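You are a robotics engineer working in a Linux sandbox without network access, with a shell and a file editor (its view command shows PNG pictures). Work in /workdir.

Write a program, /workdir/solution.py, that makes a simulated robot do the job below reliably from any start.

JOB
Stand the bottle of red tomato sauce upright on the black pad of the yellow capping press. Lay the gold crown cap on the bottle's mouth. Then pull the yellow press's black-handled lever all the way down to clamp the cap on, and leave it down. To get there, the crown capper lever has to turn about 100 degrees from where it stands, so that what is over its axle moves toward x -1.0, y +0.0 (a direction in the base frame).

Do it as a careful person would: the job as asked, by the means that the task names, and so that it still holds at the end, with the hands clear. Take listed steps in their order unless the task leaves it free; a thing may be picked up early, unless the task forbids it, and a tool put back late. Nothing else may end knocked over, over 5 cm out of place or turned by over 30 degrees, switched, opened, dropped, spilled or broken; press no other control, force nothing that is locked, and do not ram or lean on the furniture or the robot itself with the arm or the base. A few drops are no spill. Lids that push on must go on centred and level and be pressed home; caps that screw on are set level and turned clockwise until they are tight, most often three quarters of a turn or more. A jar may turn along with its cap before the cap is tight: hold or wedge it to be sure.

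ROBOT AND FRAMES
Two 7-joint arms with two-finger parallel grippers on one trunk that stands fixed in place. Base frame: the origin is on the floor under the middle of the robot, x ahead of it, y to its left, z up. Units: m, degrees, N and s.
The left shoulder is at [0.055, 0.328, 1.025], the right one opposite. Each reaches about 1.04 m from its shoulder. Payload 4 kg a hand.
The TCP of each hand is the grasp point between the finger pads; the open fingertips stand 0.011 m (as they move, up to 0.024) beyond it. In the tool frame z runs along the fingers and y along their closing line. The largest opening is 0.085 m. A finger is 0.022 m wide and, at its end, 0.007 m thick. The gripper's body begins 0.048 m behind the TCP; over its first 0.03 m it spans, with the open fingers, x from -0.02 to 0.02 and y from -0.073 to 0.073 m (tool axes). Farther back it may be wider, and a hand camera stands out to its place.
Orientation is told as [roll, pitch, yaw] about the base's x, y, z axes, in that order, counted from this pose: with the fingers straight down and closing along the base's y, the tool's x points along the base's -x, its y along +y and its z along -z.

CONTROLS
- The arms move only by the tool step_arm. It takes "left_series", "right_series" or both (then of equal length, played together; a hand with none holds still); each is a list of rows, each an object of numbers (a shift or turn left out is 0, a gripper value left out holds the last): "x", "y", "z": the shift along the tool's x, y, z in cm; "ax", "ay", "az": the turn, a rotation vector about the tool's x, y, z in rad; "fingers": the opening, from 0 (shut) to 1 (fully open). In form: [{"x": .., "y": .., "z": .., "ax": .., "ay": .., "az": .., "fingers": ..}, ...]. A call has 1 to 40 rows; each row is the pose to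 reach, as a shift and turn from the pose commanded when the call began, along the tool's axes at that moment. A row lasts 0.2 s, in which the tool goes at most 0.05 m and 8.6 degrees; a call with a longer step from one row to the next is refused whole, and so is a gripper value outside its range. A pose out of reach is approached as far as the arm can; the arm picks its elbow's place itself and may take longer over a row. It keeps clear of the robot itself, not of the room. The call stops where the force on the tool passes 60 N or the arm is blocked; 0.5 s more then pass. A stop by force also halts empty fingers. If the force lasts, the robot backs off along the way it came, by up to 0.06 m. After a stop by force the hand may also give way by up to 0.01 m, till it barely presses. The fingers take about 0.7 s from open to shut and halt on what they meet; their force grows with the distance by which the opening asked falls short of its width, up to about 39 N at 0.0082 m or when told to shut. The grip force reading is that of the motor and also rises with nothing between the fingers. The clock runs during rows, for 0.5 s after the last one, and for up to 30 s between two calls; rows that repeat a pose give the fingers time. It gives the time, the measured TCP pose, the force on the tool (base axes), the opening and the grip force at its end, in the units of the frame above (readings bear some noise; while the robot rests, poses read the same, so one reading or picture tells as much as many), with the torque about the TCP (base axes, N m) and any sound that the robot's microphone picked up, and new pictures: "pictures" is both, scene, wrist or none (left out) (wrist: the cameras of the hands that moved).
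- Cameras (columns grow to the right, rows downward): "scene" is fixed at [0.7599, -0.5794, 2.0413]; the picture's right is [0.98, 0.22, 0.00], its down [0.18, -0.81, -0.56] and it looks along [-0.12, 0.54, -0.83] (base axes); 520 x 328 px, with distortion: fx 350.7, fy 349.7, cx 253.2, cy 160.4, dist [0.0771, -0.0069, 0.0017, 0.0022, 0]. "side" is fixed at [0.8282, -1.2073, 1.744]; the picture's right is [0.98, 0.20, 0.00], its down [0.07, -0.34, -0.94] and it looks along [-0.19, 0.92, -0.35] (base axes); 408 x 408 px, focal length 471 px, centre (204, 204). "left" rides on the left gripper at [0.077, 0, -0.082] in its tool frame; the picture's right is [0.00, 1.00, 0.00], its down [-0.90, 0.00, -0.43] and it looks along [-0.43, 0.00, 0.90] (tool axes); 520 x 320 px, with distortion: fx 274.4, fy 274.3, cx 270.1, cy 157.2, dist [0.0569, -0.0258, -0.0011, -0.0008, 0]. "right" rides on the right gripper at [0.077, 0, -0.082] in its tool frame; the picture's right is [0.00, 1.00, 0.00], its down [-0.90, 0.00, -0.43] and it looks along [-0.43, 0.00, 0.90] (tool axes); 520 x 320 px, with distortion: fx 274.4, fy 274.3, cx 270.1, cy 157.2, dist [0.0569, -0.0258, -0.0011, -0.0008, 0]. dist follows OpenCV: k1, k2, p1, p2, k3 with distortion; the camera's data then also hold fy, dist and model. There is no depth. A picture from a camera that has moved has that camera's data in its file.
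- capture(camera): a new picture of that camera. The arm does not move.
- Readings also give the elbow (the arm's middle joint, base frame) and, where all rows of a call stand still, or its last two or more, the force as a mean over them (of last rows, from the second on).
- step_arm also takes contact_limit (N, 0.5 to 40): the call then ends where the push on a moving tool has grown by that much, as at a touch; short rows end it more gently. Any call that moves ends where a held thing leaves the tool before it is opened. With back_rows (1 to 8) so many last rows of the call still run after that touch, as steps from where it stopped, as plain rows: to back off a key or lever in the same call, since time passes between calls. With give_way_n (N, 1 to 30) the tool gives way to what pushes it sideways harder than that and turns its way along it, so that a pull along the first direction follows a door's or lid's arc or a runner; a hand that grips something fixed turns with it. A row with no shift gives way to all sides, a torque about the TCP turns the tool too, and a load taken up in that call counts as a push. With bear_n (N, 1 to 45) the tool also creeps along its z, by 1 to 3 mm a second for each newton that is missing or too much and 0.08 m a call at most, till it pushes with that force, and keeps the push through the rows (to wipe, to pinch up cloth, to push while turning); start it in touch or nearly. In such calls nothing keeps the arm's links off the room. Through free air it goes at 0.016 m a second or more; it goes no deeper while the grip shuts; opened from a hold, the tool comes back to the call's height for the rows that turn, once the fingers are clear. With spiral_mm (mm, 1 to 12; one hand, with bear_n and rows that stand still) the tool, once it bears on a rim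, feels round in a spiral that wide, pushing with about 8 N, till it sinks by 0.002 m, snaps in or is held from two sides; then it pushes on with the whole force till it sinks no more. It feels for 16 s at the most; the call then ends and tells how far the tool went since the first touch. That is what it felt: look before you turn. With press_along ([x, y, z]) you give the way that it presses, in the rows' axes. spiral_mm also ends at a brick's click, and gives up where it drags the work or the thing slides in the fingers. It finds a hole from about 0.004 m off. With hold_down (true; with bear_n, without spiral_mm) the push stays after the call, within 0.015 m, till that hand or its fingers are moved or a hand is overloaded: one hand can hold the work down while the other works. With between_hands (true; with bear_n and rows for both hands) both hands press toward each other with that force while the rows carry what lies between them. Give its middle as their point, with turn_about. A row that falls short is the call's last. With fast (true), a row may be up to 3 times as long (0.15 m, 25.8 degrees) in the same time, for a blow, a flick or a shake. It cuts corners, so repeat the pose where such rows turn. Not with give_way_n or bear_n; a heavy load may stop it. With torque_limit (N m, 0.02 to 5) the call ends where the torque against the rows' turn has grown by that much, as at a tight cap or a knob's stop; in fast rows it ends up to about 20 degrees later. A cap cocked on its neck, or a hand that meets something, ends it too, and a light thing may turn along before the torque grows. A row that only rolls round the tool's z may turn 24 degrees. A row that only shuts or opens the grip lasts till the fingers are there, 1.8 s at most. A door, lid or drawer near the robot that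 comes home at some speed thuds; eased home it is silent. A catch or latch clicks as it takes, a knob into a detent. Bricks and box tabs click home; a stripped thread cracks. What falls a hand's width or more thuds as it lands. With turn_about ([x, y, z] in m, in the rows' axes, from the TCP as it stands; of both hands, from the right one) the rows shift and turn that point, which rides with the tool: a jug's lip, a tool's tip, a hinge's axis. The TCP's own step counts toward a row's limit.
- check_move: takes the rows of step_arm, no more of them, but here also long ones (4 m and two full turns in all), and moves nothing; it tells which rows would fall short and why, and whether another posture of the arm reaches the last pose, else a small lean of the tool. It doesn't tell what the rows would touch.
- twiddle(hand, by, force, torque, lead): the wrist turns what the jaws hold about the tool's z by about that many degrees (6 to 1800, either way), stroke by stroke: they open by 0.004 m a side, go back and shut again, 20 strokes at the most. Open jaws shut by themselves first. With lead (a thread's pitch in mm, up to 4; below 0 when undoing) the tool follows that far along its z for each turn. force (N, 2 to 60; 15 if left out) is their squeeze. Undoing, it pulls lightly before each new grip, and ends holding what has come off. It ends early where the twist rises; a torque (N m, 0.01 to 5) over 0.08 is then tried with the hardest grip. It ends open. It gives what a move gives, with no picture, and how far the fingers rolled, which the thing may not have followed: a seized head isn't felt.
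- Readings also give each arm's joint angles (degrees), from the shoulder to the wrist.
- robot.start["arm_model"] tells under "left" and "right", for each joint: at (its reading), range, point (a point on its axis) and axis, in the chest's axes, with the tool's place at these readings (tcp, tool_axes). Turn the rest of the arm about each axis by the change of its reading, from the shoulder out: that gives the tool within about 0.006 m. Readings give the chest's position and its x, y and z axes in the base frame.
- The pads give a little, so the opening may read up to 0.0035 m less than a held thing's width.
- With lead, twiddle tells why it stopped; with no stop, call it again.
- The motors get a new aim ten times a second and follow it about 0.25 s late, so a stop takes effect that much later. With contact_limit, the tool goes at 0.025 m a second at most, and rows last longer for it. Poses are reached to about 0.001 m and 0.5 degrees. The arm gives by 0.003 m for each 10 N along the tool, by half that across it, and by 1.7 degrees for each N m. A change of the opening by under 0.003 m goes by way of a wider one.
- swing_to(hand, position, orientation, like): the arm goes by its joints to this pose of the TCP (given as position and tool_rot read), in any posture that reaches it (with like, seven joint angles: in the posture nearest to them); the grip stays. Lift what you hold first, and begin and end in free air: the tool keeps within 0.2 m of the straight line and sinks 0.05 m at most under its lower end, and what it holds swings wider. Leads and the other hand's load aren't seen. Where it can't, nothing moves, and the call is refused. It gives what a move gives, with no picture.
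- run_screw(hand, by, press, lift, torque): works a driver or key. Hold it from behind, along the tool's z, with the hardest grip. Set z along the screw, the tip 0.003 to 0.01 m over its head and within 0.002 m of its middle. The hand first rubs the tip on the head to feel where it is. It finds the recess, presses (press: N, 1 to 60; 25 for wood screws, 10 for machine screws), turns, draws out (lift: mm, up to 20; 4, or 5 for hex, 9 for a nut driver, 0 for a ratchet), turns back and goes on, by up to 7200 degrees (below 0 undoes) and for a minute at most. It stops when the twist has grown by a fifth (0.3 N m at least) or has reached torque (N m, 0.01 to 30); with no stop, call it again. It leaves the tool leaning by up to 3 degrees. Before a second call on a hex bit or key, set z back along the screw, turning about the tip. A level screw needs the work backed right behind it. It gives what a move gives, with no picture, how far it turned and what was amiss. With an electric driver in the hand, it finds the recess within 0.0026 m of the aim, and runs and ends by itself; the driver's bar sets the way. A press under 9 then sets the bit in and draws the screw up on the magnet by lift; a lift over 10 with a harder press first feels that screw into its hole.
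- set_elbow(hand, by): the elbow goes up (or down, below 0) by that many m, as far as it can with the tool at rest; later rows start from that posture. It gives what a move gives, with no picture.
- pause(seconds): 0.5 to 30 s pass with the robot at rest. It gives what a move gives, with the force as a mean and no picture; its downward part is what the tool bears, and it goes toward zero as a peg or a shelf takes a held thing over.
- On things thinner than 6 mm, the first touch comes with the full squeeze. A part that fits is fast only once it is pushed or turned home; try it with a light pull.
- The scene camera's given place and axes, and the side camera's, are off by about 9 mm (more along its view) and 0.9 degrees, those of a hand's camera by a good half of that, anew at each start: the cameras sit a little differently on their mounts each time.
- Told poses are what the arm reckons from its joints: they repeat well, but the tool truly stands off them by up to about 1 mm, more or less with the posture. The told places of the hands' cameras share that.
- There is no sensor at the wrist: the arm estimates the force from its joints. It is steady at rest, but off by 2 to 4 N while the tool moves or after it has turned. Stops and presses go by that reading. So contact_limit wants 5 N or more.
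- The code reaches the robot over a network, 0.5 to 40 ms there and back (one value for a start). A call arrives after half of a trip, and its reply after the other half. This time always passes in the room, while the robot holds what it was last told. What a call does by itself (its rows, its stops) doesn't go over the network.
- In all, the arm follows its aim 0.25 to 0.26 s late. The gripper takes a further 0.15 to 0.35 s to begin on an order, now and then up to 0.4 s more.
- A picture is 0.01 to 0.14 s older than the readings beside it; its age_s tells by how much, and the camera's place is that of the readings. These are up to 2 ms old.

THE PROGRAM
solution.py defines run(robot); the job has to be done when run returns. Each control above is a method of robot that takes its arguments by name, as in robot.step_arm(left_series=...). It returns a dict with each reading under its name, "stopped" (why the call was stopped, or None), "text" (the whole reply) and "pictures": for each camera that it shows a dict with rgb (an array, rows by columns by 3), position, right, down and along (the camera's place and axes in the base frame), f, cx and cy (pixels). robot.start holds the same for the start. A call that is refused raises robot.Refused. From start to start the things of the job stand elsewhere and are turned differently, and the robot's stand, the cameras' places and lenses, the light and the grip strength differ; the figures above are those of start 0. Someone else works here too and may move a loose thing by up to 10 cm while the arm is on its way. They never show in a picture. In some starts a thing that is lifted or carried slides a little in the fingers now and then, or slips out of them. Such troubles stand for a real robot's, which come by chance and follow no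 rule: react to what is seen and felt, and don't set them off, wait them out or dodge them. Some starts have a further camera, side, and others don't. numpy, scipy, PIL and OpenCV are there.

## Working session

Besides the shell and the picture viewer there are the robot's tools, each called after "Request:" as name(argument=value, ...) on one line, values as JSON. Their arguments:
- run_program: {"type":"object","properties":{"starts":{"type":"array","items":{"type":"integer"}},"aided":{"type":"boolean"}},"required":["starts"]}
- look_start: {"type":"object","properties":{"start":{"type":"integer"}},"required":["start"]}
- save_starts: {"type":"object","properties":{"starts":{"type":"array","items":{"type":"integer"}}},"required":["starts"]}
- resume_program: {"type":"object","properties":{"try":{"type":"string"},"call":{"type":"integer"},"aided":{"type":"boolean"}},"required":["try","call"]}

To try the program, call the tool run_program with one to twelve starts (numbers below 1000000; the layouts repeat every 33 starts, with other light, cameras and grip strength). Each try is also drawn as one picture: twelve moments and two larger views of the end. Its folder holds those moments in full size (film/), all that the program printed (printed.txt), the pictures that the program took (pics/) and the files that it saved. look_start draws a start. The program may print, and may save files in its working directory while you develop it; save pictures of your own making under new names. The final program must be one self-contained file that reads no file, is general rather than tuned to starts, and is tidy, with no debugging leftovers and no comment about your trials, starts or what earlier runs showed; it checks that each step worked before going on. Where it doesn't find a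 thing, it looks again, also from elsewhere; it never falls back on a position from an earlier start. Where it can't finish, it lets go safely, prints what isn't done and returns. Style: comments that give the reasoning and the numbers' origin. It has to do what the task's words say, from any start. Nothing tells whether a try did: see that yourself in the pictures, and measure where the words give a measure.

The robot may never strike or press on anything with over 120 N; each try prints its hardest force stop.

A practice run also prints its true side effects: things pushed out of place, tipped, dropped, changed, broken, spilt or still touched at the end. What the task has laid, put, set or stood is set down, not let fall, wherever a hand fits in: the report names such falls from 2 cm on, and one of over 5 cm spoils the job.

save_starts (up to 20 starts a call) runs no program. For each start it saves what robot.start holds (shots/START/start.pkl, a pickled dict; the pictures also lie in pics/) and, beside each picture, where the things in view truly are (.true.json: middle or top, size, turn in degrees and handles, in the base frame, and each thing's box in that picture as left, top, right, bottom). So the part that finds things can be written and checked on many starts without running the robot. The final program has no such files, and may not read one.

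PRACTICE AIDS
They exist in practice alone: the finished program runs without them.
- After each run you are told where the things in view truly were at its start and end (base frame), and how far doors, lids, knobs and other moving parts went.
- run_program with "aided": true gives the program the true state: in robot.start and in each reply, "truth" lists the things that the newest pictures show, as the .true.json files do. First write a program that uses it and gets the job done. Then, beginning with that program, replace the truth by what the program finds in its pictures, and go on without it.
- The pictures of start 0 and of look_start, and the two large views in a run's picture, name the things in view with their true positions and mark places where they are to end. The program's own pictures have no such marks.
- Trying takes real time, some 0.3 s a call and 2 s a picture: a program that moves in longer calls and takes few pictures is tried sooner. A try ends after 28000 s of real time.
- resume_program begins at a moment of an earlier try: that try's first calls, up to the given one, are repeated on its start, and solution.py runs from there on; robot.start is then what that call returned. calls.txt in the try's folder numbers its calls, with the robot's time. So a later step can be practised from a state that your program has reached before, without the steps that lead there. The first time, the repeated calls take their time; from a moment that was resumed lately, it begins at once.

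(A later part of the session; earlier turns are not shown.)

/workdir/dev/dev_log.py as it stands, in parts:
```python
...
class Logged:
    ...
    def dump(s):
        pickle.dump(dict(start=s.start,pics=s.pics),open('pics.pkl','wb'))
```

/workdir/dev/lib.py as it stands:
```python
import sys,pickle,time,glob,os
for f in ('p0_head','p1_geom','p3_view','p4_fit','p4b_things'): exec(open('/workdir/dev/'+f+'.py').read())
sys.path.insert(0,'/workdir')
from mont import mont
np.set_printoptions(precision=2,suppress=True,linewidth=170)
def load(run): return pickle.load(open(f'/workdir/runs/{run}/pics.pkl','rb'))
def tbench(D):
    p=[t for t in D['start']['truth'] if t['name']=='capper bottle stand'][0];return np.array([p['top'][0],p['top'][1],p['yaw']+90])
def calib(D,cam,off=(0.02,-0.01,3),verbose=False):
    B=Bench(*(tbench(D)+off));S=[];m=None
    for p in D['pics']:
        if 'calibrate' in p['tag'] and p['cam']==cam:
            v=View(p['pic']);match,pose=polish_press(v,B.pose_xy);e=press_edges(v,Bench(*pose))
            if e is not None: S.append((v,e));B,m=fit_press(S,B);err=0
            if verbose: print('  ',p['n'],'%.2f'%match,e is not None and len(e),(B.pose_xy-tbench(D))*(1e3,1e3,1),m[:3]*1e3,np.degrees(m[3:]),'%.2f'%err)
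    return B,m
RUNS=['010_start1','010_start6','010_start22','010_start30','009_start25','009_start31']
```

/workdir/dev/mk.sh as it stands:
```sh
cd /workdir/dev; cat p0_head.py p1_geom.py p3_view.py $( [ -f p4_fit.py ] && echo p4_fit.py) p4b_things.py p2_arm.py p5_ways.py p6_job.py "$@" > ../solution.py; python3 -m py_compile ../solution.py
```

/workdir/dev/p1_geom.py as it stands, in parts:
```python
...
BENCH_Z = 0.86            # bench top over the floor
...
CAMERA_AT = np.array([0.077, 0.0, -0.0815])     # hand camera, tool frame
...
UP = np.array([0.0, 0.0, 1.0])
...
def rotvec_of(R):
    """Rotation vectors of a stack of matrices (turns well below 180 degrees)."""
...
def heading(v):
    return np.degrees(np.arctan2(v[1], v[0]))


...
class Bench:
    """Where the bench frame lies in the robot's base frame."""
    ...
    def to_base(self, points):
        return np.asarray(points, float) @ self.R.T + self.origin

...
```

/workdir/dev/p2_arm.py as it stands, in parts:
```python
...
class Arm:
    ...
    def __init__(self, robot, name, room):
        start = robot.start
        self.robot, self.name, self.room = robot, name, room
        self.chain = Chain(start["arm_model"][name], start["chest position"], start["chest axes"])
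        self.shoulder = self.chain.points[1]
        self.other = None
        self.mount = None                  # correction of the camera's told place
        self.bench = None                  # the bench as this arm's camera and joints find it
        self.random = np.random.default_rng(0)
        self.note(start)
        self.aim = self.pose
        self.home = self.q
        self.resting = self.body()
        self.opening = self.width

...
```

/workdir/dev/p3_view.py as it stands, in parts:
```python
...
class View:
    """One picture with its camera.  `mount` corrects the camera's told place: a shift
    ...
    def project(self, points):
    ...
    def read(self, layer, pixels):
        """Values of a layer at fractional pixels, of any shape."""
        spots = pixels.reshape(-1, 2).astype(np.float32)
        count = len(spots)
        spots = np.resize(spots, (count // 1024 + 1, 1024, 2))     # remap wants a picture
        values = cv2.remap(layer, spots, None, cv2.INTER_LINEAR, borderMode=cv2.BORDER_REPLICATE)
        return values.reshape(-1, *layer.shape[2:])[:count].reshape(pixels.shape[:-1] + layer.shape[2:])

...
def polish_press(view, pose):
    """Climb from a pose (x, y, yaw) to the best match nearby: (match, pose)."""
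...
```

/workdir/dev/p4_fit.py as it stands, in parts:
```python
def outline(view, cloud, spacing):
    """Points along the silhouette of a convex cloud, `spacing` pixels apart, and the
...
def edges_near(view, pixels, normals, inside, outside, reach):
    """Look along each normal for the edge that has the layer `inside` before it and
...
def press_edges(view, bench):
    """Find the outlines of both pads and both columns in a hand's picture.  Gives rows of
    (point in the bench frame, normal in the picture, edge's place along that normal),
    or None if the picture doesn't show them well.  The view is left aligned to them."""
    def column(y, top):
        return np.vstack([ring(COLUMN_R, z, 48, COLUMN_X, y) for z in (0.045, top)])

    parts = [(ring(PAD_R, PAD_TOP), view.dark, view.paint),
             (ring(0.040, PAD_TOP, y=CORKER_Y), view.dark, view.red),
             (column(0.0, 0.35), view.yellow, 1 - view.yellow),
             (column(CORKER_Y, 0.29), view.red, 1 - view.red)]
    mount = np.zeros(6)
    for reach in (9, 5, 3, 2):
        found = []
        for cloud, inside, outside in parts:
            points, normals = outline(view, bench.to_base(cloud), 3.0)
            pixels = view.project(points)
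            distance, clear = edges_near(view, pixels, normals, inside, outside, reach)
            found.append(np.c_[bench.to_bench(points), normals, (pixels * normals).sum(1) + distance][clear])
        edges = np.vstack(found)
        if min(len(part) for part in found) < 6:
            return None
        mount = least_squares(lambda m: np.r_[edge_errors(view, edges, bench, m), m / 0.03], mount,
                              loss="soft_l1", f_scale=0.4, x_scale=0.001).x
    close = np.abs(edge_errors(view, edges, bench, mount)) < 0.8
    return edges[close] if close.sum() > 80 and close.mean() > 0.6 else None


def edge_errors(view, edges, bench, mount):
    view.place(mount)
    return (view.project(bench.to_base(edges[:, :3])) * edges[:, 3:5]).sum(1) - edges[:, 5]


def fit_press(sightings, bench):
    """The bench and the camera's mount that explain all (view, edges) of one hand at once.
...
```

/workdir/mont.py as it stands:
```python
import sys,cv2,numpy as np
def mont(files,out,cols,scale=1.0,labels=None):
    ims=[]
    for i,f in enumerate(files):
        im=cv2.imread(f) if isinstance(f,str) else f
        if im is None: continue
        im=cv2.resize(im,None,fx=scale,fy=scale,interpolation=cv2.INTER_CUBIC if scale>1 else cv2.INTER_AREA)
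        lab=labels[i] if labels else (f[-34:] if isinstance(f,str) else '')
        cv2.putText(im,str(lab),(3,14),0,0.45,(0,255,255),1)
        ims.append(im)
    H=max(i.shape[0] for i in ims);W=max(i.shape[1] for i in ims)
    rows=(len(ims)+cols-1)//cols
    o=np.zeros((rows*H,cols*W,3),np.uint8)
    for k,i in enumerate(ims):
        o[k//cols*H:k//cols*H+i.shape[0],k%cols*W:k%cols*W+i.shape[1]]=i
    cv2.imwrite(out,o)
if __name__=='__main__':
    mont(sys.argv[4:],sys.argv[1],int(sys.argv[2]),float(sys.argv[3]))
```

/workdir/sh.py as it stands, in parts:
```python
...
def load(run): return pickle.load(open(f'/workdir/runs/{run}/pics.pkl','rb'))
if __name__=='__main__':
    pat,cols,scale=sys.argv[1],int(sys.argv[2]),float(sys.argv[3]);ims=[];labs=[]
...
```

View /workdir/v/a.png

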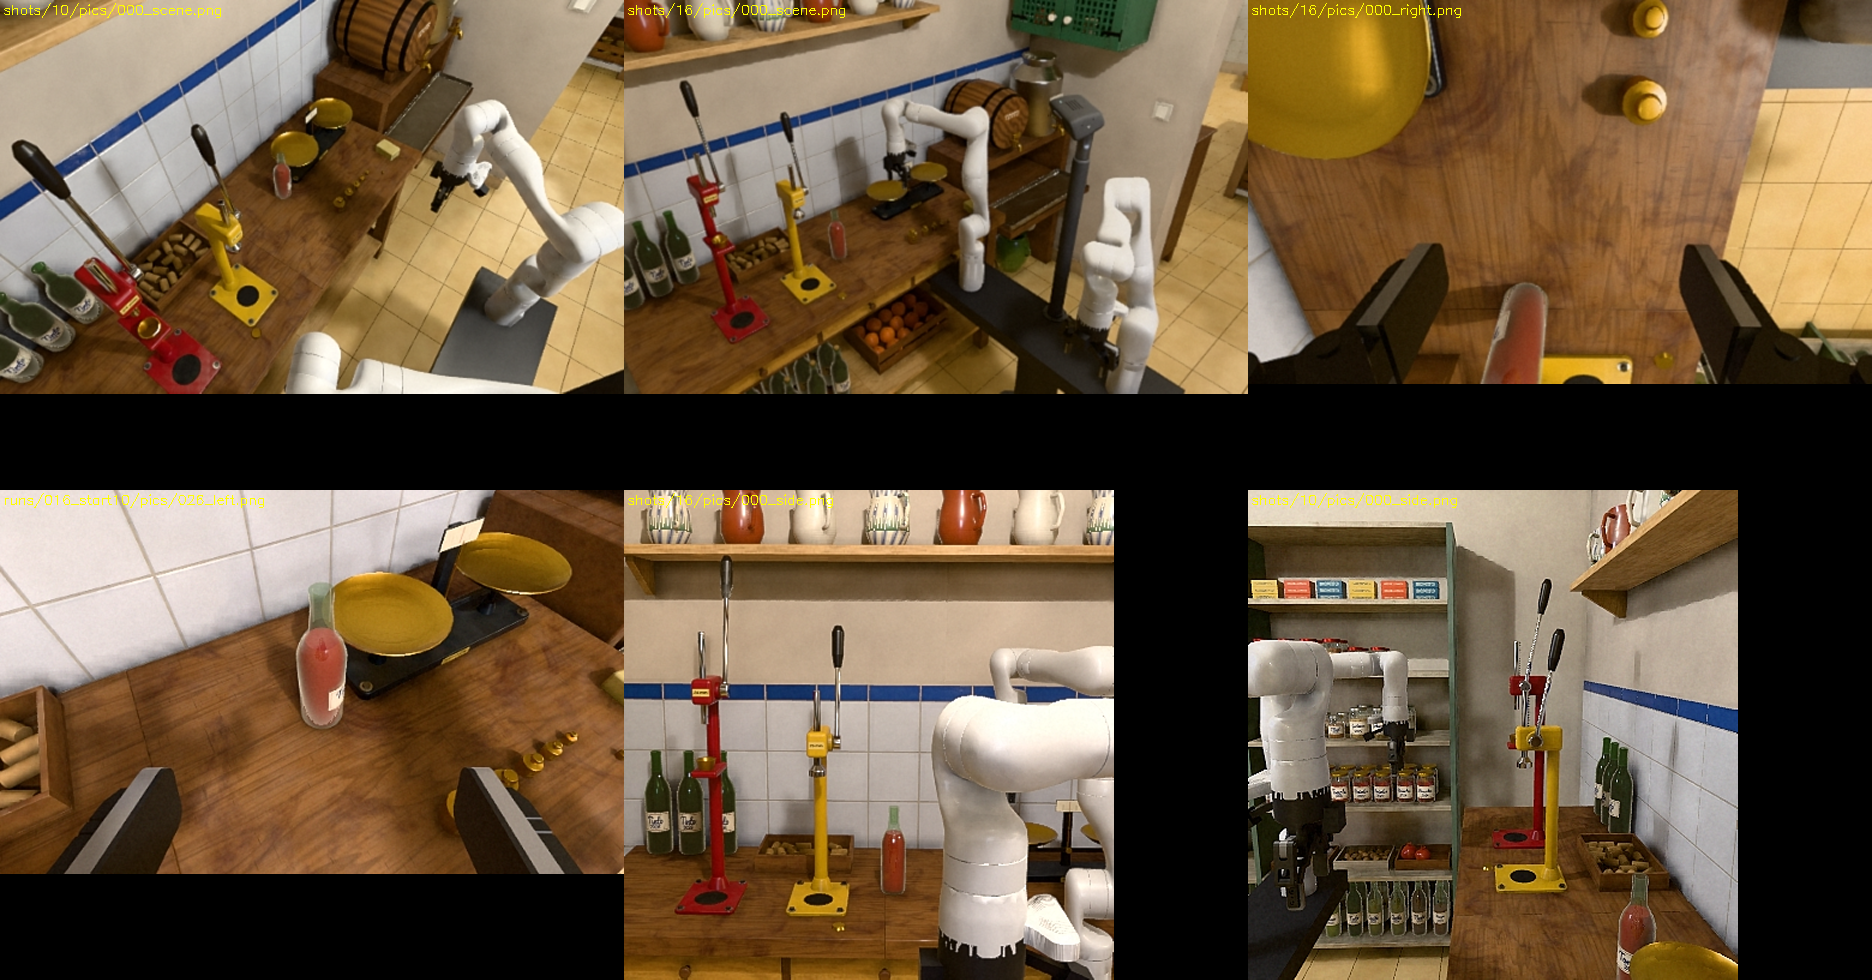

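```bash
cd /workdir/dev; cat > c5.py <<'EOF'
from lib import *
def tie(p):
    q=dict(p['pic']);q['position']=p['pose'][0]+p['pose'][1]@CAMERA_AT;return q
for run in sys.argv[1:]:
    D=load(run)
    for cam in('left','right'):
        P=[p for p in D['pics'] if 'calibrate' in p['tag'] and p['cam']==cam]
        if not P: continue
        o=[]
        for tied in(1,0):
            B=Bench(*(tbench(D)+(0.004,-0.003,1)));S=[]
            for p in P:
                v=View(tie(p) if tied else p['pic']);match,pose=polish_press(v,B.pose_xy);e=press_edges(v,Bench(*pose))
                if e is not None: S.append((v,e));B,m=fit_press(S,B)
            rms=np.sqrt(np.mean(np.concatenate([edge_errors(v,e,B,m) for v,e in S])**2))
            o.append('%s m%s %s rms%.2f'%((B.pose_xy-tbench(D))*(1e3,1e3,1),(m[:3]*1e3).round(1),np.degrees(m[3:]),rms))
        TB=Bench(*tbench(D))
        print(run[4:],cam[0],len(S),o[0],'| untied',o[1][:22],'off',((P[0]['pic']['position']-tie(P[0])['position'])*1e3).round(1))
        print('      ',' '.join('(az%.0f sl%.0f r%.0f d%.2f n%d)'%(heading(TB.R.T@v.axes[:,2]),np.degrees(np.arccos(-v.axes[2,2])),np.degrees(np.arctan2(v.axes[2,0],-v.axes[2,1])),np.linalg.norm(v.position-TB.origin),len(e)) for v,e in S))
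EOF
python3 c5.py 016_start{9,11,12,13,14,15,17,18,19,20}; python3 - <<'EOF'
import pickle
S=pickle.load(open('/workdir/runs/016_start12/pics.pkl','rb'))['start']
for t in S['truth']: 
    if 'pan' in t['name'] or 'beam' in t['name'] or 'weight' in t['name']: print(t)
EOF
```

```text
start9 l 4 [-0.24 -0.09 -0.23] m[ 2.5 -1.6  5.7] [ 0.11 -0.46 -0.39] rms0.42 | untied [-1.08  1.61 -0.26] m[ off [ 0.1  1.2 -0.7]
       (az19 sl58 r-180 d0.44 n165) (az20 sl45 r-90 d0.44 n191) (az1 sl58 r0 d0.46 n182) (az-20 sl58 r90 d0.48 n245)
start9 r 4 [-0.29  0.36 -0.07] m[-2.   6.3  5.4] [0.25 0.51 0.14] rms0.31 | untied [-0.49  0.04 -0.1 ] m[ off [ 0.1 -0.3 -0.6]
       (az61 sl48 r179 d0.53 n246) (az60 sl33 r90 d0.51 n248) (az59 sl32 r1 d0.43 n283) (az20 sl58 r90 d0.51 n229)
start11 l 4 [-1.88  1.23  0.16] m[-0.6 -0.9 11.1] [ 0.03 -0.08 -0.31] rms0.34 | untied [-1.53  1.67  0.14] m[ off [ 0.9  0.6 -0.5]
       (az16 sl48 r-180 d0.55 n233) (az20 sl32 r90 d0.45 n301) (az20 sl32 r0 d0.45 n277) (az20 sl58 r-90 d0.43 n298)
start12 l 4 [-0.35 -0.51 -0.47] m[ 6.5 -3.1 -2.5] [ 0.19 -0.89  0.82] rms0.37 | untied [-0.74  1.21 -0.42] m[ off [ 0.6  1.2 -0.7]
       (az18 sl58 r180 d0.45 n150) (az19 sl46 r-91 d0.45 n157) (az0 sl58 r-1 d0.47 n175) (az-20 sl57 r89 d0.49 n254)
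start12 r 4 [-2.45 -3.03 -0.7 ] m[ -2.8  -0.9 -11.9] [-0.03 -0.38  1.16] rms1.07 | untied [-2.94 -3.28 -0.76] m[ off [ 0.  -0.3 -0.5]
       (az44 sl48 r179 d0.57 n231) (az60 sl45 r89 d0.50 n248) (az61 sl32 r-2 d0.45 n274) (az59 sl45 r-91 d0.51 n259)
start13 l 4 [0.37 1.98 0.07] m[ 0.8  1.2 -4.1] [-0.42  0.26 -0.35] rms0.32 | untied [-0.01  3.43  0.03] m[ off [ 0.3  1.1 -0.3]
       (az21 sl58 r-180 d0.45 n170) (az21 sl45 r-90 d0.46 n208) (az-0 sl58 r0 d0.47 n178) (az-20 sl58 r90 d0.49 n266)
start13 r 4 [3.58 4.32 0.29] m[ 0.3 -1.1 14.9] [-0.29  0.73  0.02] rms0.54 | untied [3.43 4.04 0.31] m[ 0. off [ 0.4 -0.  -0.7]
       (az61 sl48 r179 d0.52 n228) (az60 sl33 r90 d0.50 n243) (az59 sl31 r1 d0.42 n294) (az61 sl45 r-90 d0.48 n302)
start14 l 4 [ 1.01 -2.76 -0.07] m[-4.2 -1.8  1.8] [ 0.18  0.59 -0.67] rms0.50 | untied [-0.59 -3.11 -0.1 ] m[ off [-1.1 -0.9 -0.5]
       (az20 sl58 r-180 d0.44 n164) (az19 sl44 r-89 d0.45 n208) (az-1 sl58 r1 d0.46 n190) (az-20 sl59 r90 d0.48 n259)
start14 r 4 [ 2.25 -3.55 -0.49] m[  4.4  -2.4 -10.3] [-0.08 -0.42  0.95] rms0.56 | untied [ 2.04 -3.11 -0.59] m[ off [ 0.   0.2 -0.8]
       (az59 sl48 r180 d0.55 n234) (az60 sl44 r89 d0.50 n221) (az60 sl32 r-1 d0.44 n278) (az60 sl45 r-91 d0.51 n282)
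start15 l 4 [ 1.15 -0.37  0.1 ] m[2.8 2.5 4.7] [ 0.19  0.13 -0.  ] rms0.50 | untied [-0.09 -0.42  0.04] m[ off [-0.9 -0.5 -0.3]
       (az20 sl58 r180 d0.44 n170) (az19 sl45 r-90 d0.45 n163) (az-0 sl58 r-0 d0.46 n159) (az-20 sl58 r90 d0.48 n215)
start15 r 4 [-0.9  -0.02 -0.14] m[-4.4  3.   4.9] [ 0.33  0.07 -0.01] rms0.39 | untied [-1.08  0.21 -0.19] m[ off [ 0.2  0.  -0.5]
       (az54 sl48 r-180 d0.53 n245) (az60 sl32 r89 d0.51 n252) (az60 sl32 r0 d0.43 n285) (az60 sl45 r-90 d0.50 n295)
start17 l 4 [-1.17 -1.17 -0.35] m[-1.6  0.5 -0.3] [ 0.07  0.1  -0.31] rms0.30 | untied [-1.78 -2.85 -0.3 ] m[ off [-0.1 -1.4 -0.4]
       (az14 sl48 r-180 d0.57 n230) (az19 sl32 r91 d0.46 n291) (az20 sl32 r0 d0.46 n279) (az19 sl58 r-89 d0.44 n286)
start18 r 4 [0.64 0.02 0.12] m[ 5.9 -4.5 -2.2] [-0.64  0.18 -0.32] rms0.40 | untied [0.62 0.05 0.12] m[ 5. off [ 0.   0.3 -0.3]
       (az45 sl49 r-180 d0.54 n235) (az61 sl32 r-91 d0.43 n319) (az-41 sl32 r91 d0.50 n238) (az39 sl32 r91 d0.45 n269)
start19 l 4 [-2.04  3.18 -0.26] m[ 2.8  5.5 -1.9] [-0.08 -0.41  0.17] rms0.45 | untied [-1.47  3.22 -0.29] m[ off [ 1.3 -0.9 -1.2]
       (az-0 sl58 r-90 d0.47 n171) (az-20 sl58 r-1 d0.49 n199) (az-21 sl58 r90 d0.49 n218) (az-1 sl58 r-180 d0.46 n118)
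start19 r 4 [-0.16 -0.94 -0.24] m[-6.  -3.6 12.3] [-0.16  0.3   0.19] rms0.31 | untied [-0.78 -1.08 -0.23] m[ off [ 0.   0.  -0.6]
       (az46 sl48 r180 d0.51 n256) (az59 sl32 r91 d0.51 n264) (az59 sl32 r1 d0.43 n293) (az60 sl32 r-90 d0.43 n349)
start20 l 4 [-1.17 -0.32 -0.1 ] m[ 1.5  5.  -0.3] [ 0.33 -0.1  -0.07] rms0.33 | untied [-1.44 -1.45 -0.12] m[ off [ 0.1 -1.1 -0.7]
       (az29 sl47 r-180 d0.54 n233) (az21 sl32 r90 d0.46 n273) (az20 sl32 r0 d0.46 n267) (az19 sl58 r-89 d0.44 n277)
{'name': 'brass weight', 'centre': [0.436, -0.393, 0.883], 'size': [0.031, 0.031, 0.046], 'yaw': -135.0, 'tilt': 0, 'foot_top_z': [0.86, 0.906]}
{'name': 'brass weight', 'centre': [0.485, -0.344, 0.891], 'size': [0.041, 0.041, 0.062], 'yaw': -135.0, 'tilt': 0, 'foot_top_z': [0.86, 0.922]}
{'name': 'brass weight', 'centre': [0.397, -0.432, 0.878], 'size': [0.024, 0.024, 0.036], 'yaw': -135.0, 'tilt': 0, 'foot_top_z': [0.86, 0.896]}
{'name': 'brass weight', 'centre': [0.365, -0.464, 0.874], 'size': [0.019, 0.019, 0.029], 'yaw': -135.0, 'tilt': 0, 'foot_top_z': [0.86, 0.889]}
{'name': 'brass weight', 'centre': [0.337, -0.492, 0.871], 'size': [0.014, 0.014, 0.021], 'yaw': -135.0, 'tilt': 0, 'foot_top_z': [0.86, 0.881]}
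{'name': 'brass weight', 'centre': [0.273, -0.485, 0.868], 'size': [0.011, 0.011, 0.017], 'yaw': -135.0, 'tilt': 0, 'foot_top_z': [0.86, 0.877]}
{'name': 'left balance pan', 'centre': [0.616, -0.566, 0.966], 'moves': 'slides', 'axis': [0.0, 0.0, -1.0], 'now': 0.0, 'shut_open': [0.0, 0.02]}
{'name': 'balance beam', 'centre': [0.528, -0.655, 0.934], 'moves': 'turns', 'axis': [0.71, -0.71, 0.0], 'pivot': [0.528, -0.655, 0.932], 'now': 0.0, 'shut_open': [0.0, 8.0]}
{'name': 'right balance pan', 'centre': [0.439, -0.743, 0.966], 'moves': 'slides', 'axis': [0.0, 0.0, -1.0], 'now': 0.0, 'shut_open': [0.0, 0.02]}
```

```bash
cd /workdir/dev; cat > c6.py <<'EOF'
from lib import *
def tie(p):
    q=dict(p['pic']);q['position']=p['pose'][0]+p['pose'][1]@CAMERA_AT;return q
ims=[];labs=[]
for a in sys.argv[1:]:
    run,cam=a.split(':');D=load(run)
    P=[p for p in D['pics'] if 'calibrate' in p['tag'] and p['cam']==cam]
    B=Bench(*(tbench(D)+(0.004,-0.003,1)));S=[];own=[]
    for p in P:
        v=View(tie(p));match,pose=polish_press(v,B.pose_xy);e=press_edges(v,Bench(*pose))
        if e is not None: S.append((v,e));B,m=fit_press(S,B)
    TB=Bench(*tbench(D))
    for (v,e),p in zip(S,P):
        # the mount that this view alone asks for, with the true bench
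        x=least_squares(lambda m:np.r_[edge_errors(v,e,TB,m),m/0.1],np.zeros(6),loss='soft_l1',f_scale=0.4,x_scale=0.001).x
        r0=edge_errors(v,e,TB,x);r=edge_errors(v,e,B,m)
        print(run,cam,p['n'],'own mount',x[:3]*1e3,np.degrees(x[3:]),'own rms %.2f joint rms %.2f'%(r0.std(),np.sqrt((r**2).mean())),'age',p['pic'].get('age_s'))
        im=cv2.resize(p['pic']['rgb'][...,::-1].copy(),None,fx=2,fy=2,interpolation=cv2.INTER_CUBIC)
        px=v.project(B.to_base(e[:,:3]))
        for q,n,d in zip(px,e[:,3:5],r): cv2.line(im,tuple((2*q+.5).round().astype(int).tolist()),tuple((2*(q-8*d*n)+.5).round().astype(int).tolist()),(255,255,0),1)
        ims.append(im);labs.append('%s %s'%(a,p['n']))
mont(ims,'/workdir/v/a.png',4,0.48,labs)
EOF
python3 c6.py 016_start12:right 016_start13:right 016_start14:right 016_start14:left 016_start19:left
```

```text
016_start12 right 7 own mount [ -5.37  -2.42 -11.05] [-0.24  0.19  0.62] own rms 0.25 joint rms 0.35 age 0.034
016_start12 right 10 own mount [-7.14 -1.32 -9.2 ] [0.26 0.42 0.5 ] own rms 0.26 joint rms 0.50 age 0.027
016_start12 right 15 own mount [-5.38  2.68 -8.27] [ 0.61 -0.42  0.46] own rms 0.27 joint rms 0.33 age 0.025
016_start12 right 20 own mount [14.55 -6.51  6.98] [-0.81 -2.41  0.21] own rms 0.37 joint rms 2.01 age 0.028
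016_start13 right 8 own mount [1.33 1.45 8.7 ] [0.09 0.27 0.24] own rms 0.30 joint rms 0.55 age 0.128
016_start13 right 11 own mount [-1.8   2.67 13.62] [-0.32  0.59  0.28] own rms 0.32 joint rms 0.48 age 0.113
016_start13 right 15 own mount [ 3.21  6.19 14.01] [0.13 0.74 0.15] own rms 0.31 joint rms 0.52 age 0.119
016_start13 right 20 own mount [ 6.41 -0.15  9.77] [0.28 0.58 0.12] own rms 0.31 joint rms 0.60 age 0.11
016_start14 right 8 own mount [  4.83  -5.22 -11.95] [-0.06 -0.    0.67] own rms 0.27 joint rms 0.49 age 0.096
016_start14 right 11 own mount [ -0.27  -5.04 -10.45] [ 0.12 -0.08  0.53] own rms 0.26 joint rms 0.28 age 0.108
016_start14 right 16 own mount [ 1.23  1.7  -9.52] [ 0.4  -0.52  0.45] own rms 0.28 joint rms 0.47 age 0.11
016_start14 right 20 own mount [14.67 -2.26 -4.73] [-0.56 -1.28  0.46] own rms 0.32 joint rms 0.81 age 0.117
016_start14 left 100 own mount [-2.99 -0.51 -0.07] [ 0.47  0.7  -0.56] own rms 0.25 joint rms 0.39 age 0.1
016_start14 left 103 own mount [-2.5  -1.27  1.43] [-0.09  0.68 -0.66] own rms 0.26 joint rms 0.38 age 0.087
016_start14 left 106 own mount [-2.96 -0.27  0.42] [-0.11  0.32 -0.69] own rms 0.27 joint rms 0.76 age 0.107
016_start14 left 110 own mount [-2.35  0.19 -1.36] [ 0.48  0.1  -0.76] own rms 0.22 joint rms 0.39 age 0.096
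016_start19 left 113 own mount [3.29 3.14 1.47] [-0.28 -0.69 -0.02] own rms 0.30 joint rms 0.36 age 0.041
016_start19 left 116 own mount [7.71 6.   0.92] [ 0.31 -1.11  0.19] own rms 0.30 joint rms 0.50 age 0.026
016_start19 left 120 own mount [1.72 4.45 1.42] [-0.17 -0.05  0.07] own rms 0.29 joint rms 0.46 age 0.024
016_start19 left 124 own mount [-3.28  7.45  3.4 ] [-0.03  0.31  0.02] own rms 0.27 joint rms 0.44 age 0.046
```

View /workdir/v/a.png

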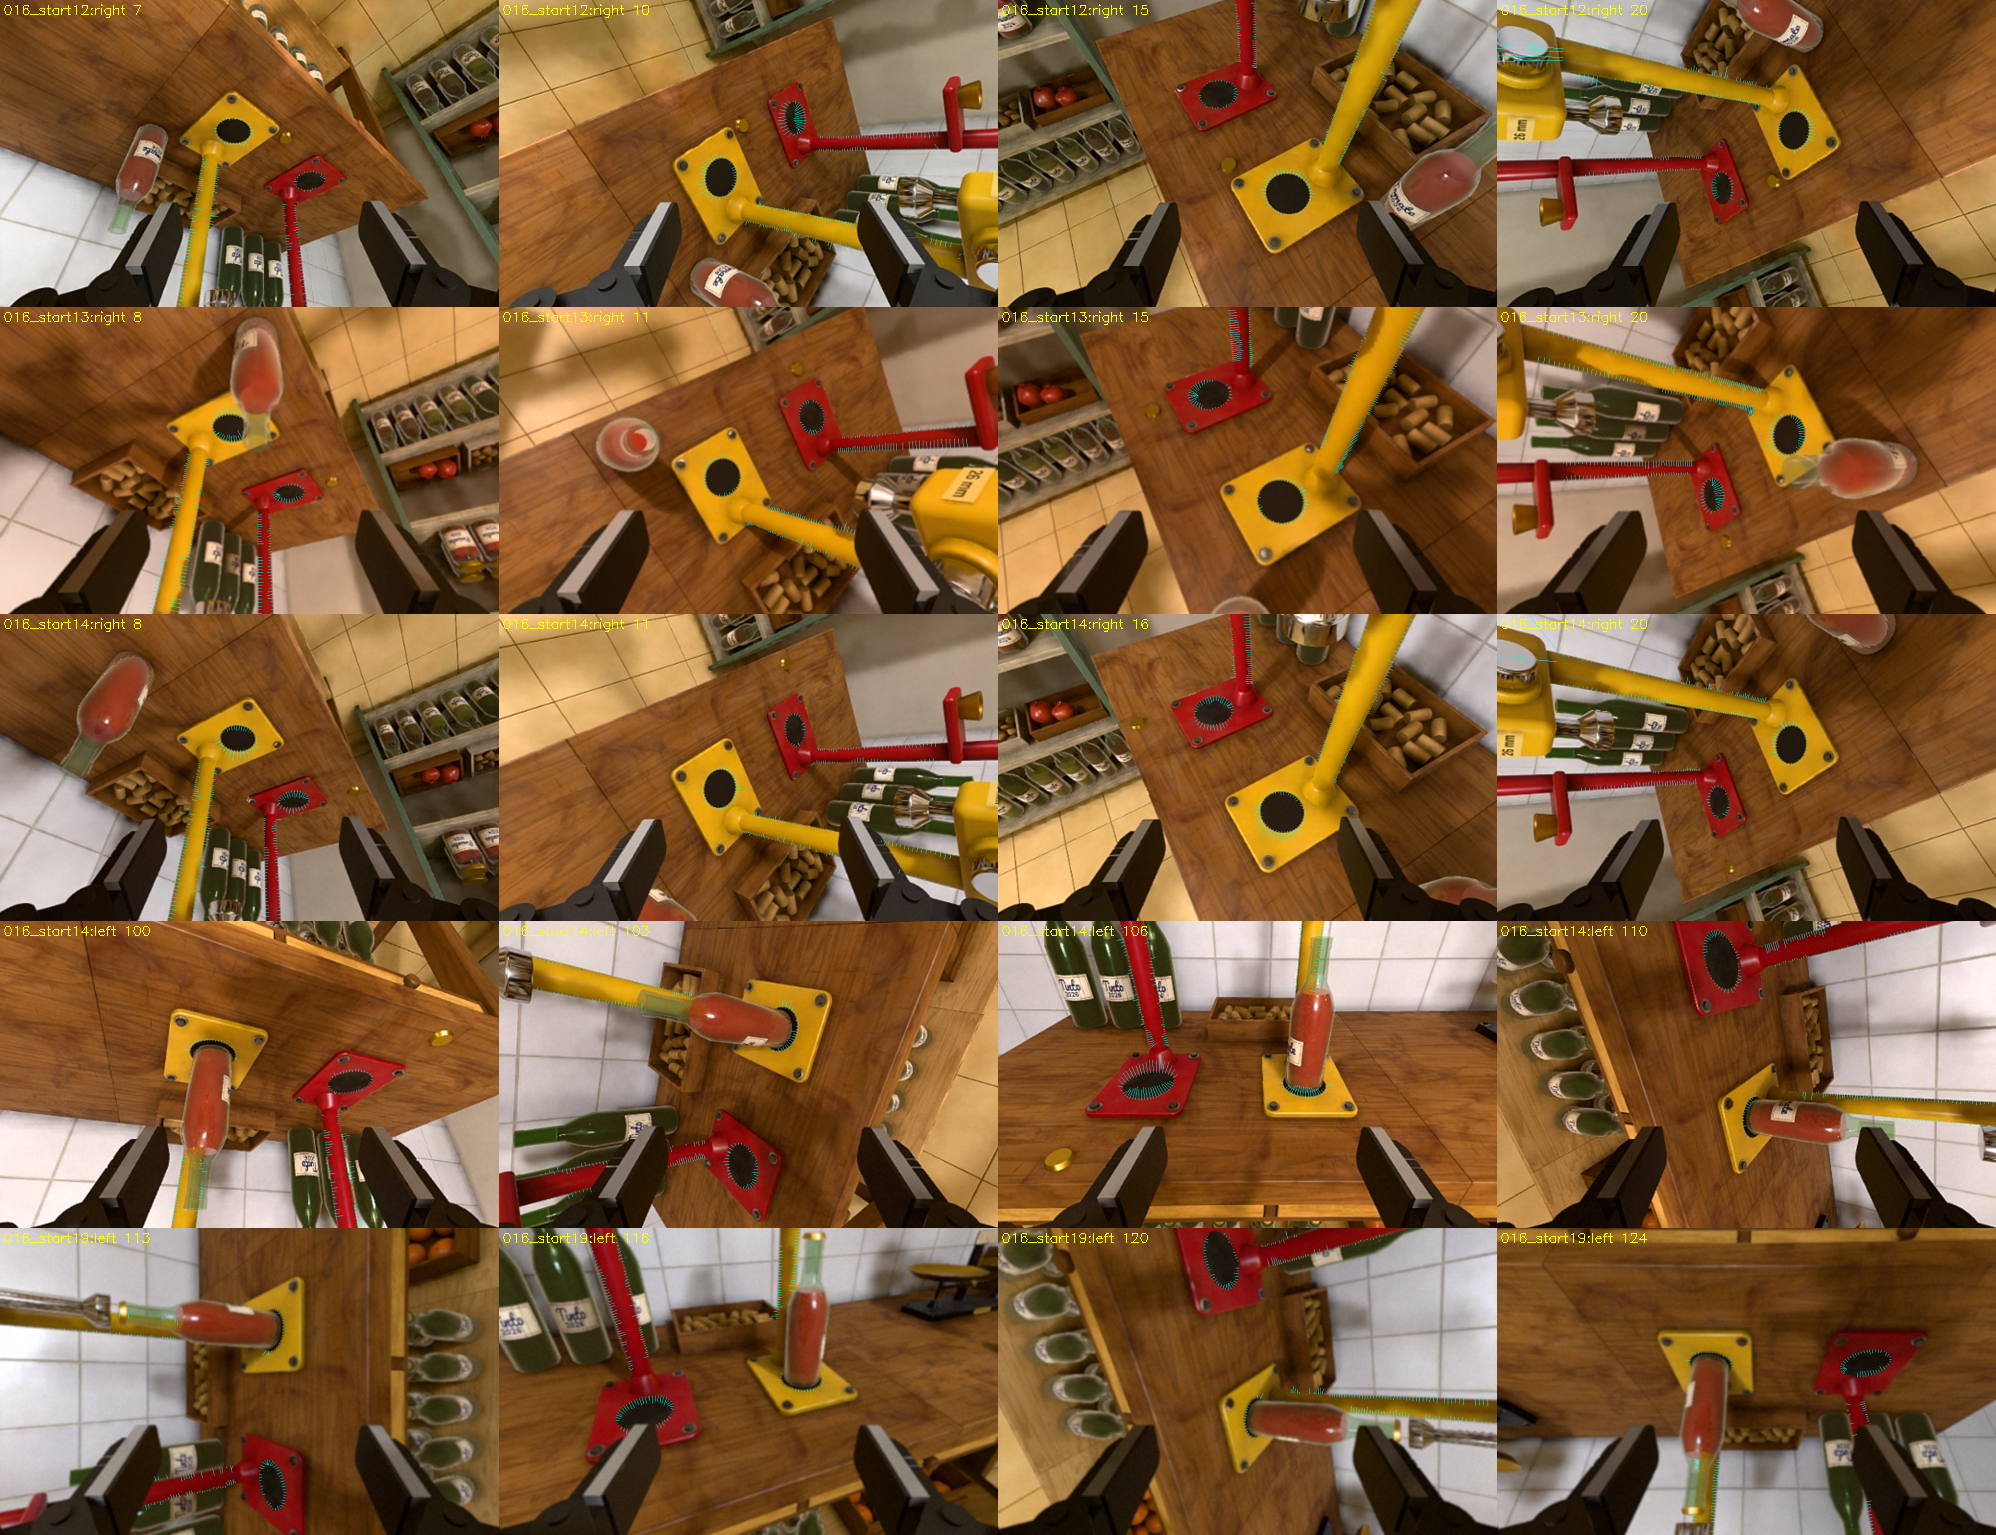

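```bash
cd /workdir/dev; cat > c7.py <<'EOF'
from lib import *
A=[]
for run in sys.argv[1:]:
    D=load(run)
    for cam in('left','right'):
        P=[p for p in D['pics'] if p['cam']==cam]
        if not P: continue
        M=[p['pose'][1].T@View(p['pic']).told_axes for p in P];A+=M
Rc=Rotation.from_matrix(np.array(A)).mean().as_matrix();print(Rc.round(4),np.degrees(np.arcsin(-Rc[0,2])))
Rc=np.array([[0,-np.cos(np.radians(25.5)),-np.sin(np.radians(25.5))],[1,0,0],[0,-np.sin(np.radians(25.5)),np.cos(np.radians(25.5))]])
for run in sys.argv[1:]:
    D=load(run)
    for cam in('left','right'):
        P=[p for p in D['pics'] if p['cam']==cam]
        if not P: continue
        w=np.degrees([rotvec_of(View(p['pic']).told_axes@(p['pose'][1]@Rc).T) for p in P])
        print(run,cam,len(P),'world rot',w.mean(0),'std',w.std(0))
print(P[0]['pic']['right'],P[0]['pic']['position'],P[0]['pose'][0])
EOF
python3 c7.py 016_start{9,11,12,13,14,15,17,18,19,20}
```

```text
[[-0.   -0.9  -0.43]
 [ 1.   -0.   -0.  ]
 [ 0.   -0.43  0.9 ]] 25.493918530046596
016_start9 left 8 world rot [ 0.03 -0.02 -0.05] std [0.03 0.04 0.02]
016_start9 right 10 world rot [ 0.03  0.   -0.08] std [0.02 0.04 0.05]
016_start11 left 15 world rot [0.02 0.01 0.01] std [0.03 0.03 0.03]
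016_start12 left 4 world rot [-0.04 -0.02 -0.09] std [0.01 0.01 0.04]
016_start12 right 13 world rot [-0.05 -0.03 -0.04] std [0.02 0.03 0.04]
016_start13 left 8 world rot [0.11 0.03 0.03] std [0.02 0.02 0.02]
016_start13 right 10 world rot [0.1  0.03 0.06] std [0.03 0.04 0.03]
016_start14 left 8 world rot [-0.07 -0.05 -0.11] std [0.03 0.03 0.04]
016_start14 right 16 world rot [-0.08 -0.06 -0.12] std [0.02 0.03 0.02]
016_start15 left 4 world rot [-0.02  0.02  0.  ] std [0.02 0.02 0.04]
016_start15 right 14 world rot [-0.03  0.02 -0.  ] std [0.02 0.03 0.03]
016_start17 left 16 world rot [-0.05 -0.   -0.08] std [0.03 0.03 0.03]
016_start18 right 13 world rot [ 0.02 -0.01 -0.05] std [0.03 0.02 0.03]
016_start19 left 4 world rot [ 0.01  0.09 -0.12] std [0.04 0.04 0.  ]
016_start19 right 14 world rot [ 0.01  0.07 -0.1 ] std [0.02 0.02 0.03]
016_start20 left 14 world rot [-0.05  0.06  0.06] std [0.02 0.03 0.03]Traceback (most recent call last):
  File "/workdir/dev/c7.py", line 18, in <module>
    print(P[0]['pic']['right'],P[0]['pic']['position'],P[0]['pose'][0])
          ~^^^
IndexError: list index out of range
```

```bash
cd /workdir/dev; python3 - <<'EOF'
def sub(f,a,b):
    s=open(f).read();assert s.count(a)==1,(f,a,s.count(a));open(f,'w').write(s.replace(a,b))
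sub('p4_fit.py','''            points, normals = outline(view, bench.to_base(cloud), 3.0)
            pixels = view.project(points)
            distance, clear = edges_near(view, pixels, normals, inside, outside, reach)
''','''            points, normals = outline(view, bench.to_base(cloud), 3.0)
            pixels = view.project(points)
            distance, clear = edges_near(view, pixels, normals, inside, outside, reach)
            # A column runs on into its foot and head, so only its sides are edges.
            clear &= np.abs(points[:, 2, None] - BENCH_Z - (0.045, 0.29, 0.35)).min(1) > 0.002
''')
EOF
cat > c8.py <<'EOF'
from lib import *
s,c=np.sin(np.radians(25.5)),np.cos(np.radians(25.5));Rc=np.array([[0,-c,-s],[1,0,0],[0,-s,c]])
def tie(p,rot):
    q=dict(p['pic']);q['position']=p['pose'][0]+p['pose'][1]@CAMERA_AT
    if rot: q['right'],q['down'],q['along']=(p['pose'][1]@Rc).T
    return q
sets=[]
for run in sys.argv[1:]:
    D=load(run)
    for cam in('left','right'):
        P=[p for p in D['pics'] if 'calibrate' in p['tag'] and p['cam']==cam]
        if len(P)<3: continue
        B=Bench(*(tbench(D)+(0.004,-0.003,1)));S=[]
        for p in P:
            v=View(tie(p,0));match,pose=polish_press(v,B.pose_xy);e=press_edges(v,Bench(*pose))
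            if e is not None: S.append((dict(pic={k:x for k,x in p['pic'].items() if k!='rgb'},pose=p['pose']),e));B,m=fit_press([(v,e)],B)
        sets.append((run,cam,tbench(D),S))
pickle.dump(sets,open('/tmp/cal.pkl','wb'))
EOF
python3 c8.py 014_start0 015_start{1..8} 016_start{9,10,11,12,13,14,15,17,18,19,20}
cat > c9.py <<'EOF'
from lib import *
s,c=np.sin(np.radians(25.5)),np.cos(np.radians(25.5));Rc=np.array([[0,-c,-s],[1,0,0],[0,-s,c]])
def mk(p,mode):
    q=dict(p['pic'],rgb=np.full((8,8,3),100,np.uint8))
    if mode: q['position']=p['pose'][0]+p['pose'][1]@CAMERA_AT
    if mode==2: q['right'],q['down'],q['along']=(p['pose'][1]@Rc).T
    return View(q)
def fit(S,B,common=0,each=0,pos=0,px=1.0,ms=(0.005,0.005,0.008,0.008,0.008,0.008),zs=0):
    n=len(S)
    def errors(x):
        b=Bench(*x[:3]);rows=[];ex=x[13:].reshape(n,6)
        for (v,e),d in zip(S,ex):
            w=np.radians(x[9:12]*common+d[3:]*each)@v.told_axes;t=(d[:3]*pos+x[12]*zs*UP)@v.told_axes
            r=edge_errors(v,e,b,x[3:9]+np.r_[t,w])
            rows.append(np.sign(r)*np.sqrt(2*0.16*(np.sqrt(1+r*r/0.16)-1))/px)
        return np.concatenate(rows+[x[3:9]/ms,x[9:]])
    x=least_squares(errors,np.r_[B.pose_xy,np.zeros(10+6*n)],x_scale=np.r_[0.001,0.001,0.2,np.full(6,0.001),np.ones(4+6*n)],method='lm').x
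    return x
if __name__=='__main__':
  sets=pickle.load(open('/tmp/cal.pkl','rb'))
  V=dict(old0=(0,None),old1=(1,None),old2=(2,None),each0=(0,dict(each=0.15,pos=0.0005)),each2=(2,dict(each=0.15,pos=0.0005)),com0=(0,dict(common=0.2,each=0.1,pos=0.0004,zs=0.0005)),com2=(2,dict(common=0.2,each=0.1,pos=0.0004,zs=0.0007)))
  for name,(mode,k) in V.items():
    E=[]
    for run,cam,tb,S in sets:
        S=[(mk(p,mode),e) for p,e in S];B=Bench(*tb)
        x=fit_press(S,B)[0].pose_xy if k is None else fit(S,B,**k)[:3]
        E.append(np.r_[(x-tb)[:2]*1e3,x[2]-tb[2]])
    E=np.array(E);d=np.hypot(E[:,0],E[:,1]);print(name,len(E),'rms %.2f max %.2f yaw %.2f'%(np.sqrt((d**2).mean()),d.max(),E[:,2].std()),np.sort(d)[::-1][:7].round(1),[sets[i][0][9:]+sets[i][1][0] for i in np.argsort(-d)[:4]],flush=True)
EOF
python3 c9.py
```

```text
old0 29 rms 2.30 max 5.30 yaw 0.20 [5.3 4.6 3.9 3.6 3.4 3.4 3.2] ['13r', '12r', '14r', '19l']
old1 29 rms 2.07 max 5.62 yaw 0.21 [5.6 4.2 4.  3.8 2.9 2.4 2.3] ['13r', '14r', '12r', '19l']
old2 29 rms 1.76 max 5.03 yaw 0.14 [5.  3.9 3.  2.9 2.8 2.3 2.1] ['13r', '12r', '14r', '19l']
each0 29 rms 2.17 max 5.14 yaw 0.20 [5.1 3.9 3.8 3.3 3.3 3.3 3.2] ['13r', '14r', '12r', '13l']
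each2 29 rms 1.70 max 5.01 yaw 0.14 [5.  3.2 3.  2.7 2.4 2.1 1.9] ['13r', '14r', '12r', '19l']
com0 29 rms 2.06 max 4.70 yaw 0.18 [4.7 3.8 3.7 3.3 2.9 2.7 2.2] ['13r', '14l', '14r', '17l']
com2 29 rms 1.76 max 4.60 yaw 0.14 [4.6 3.3 2.8 2.3 1.9 1.7 1.7] ['13r', '14r', '1l', '19r']
```

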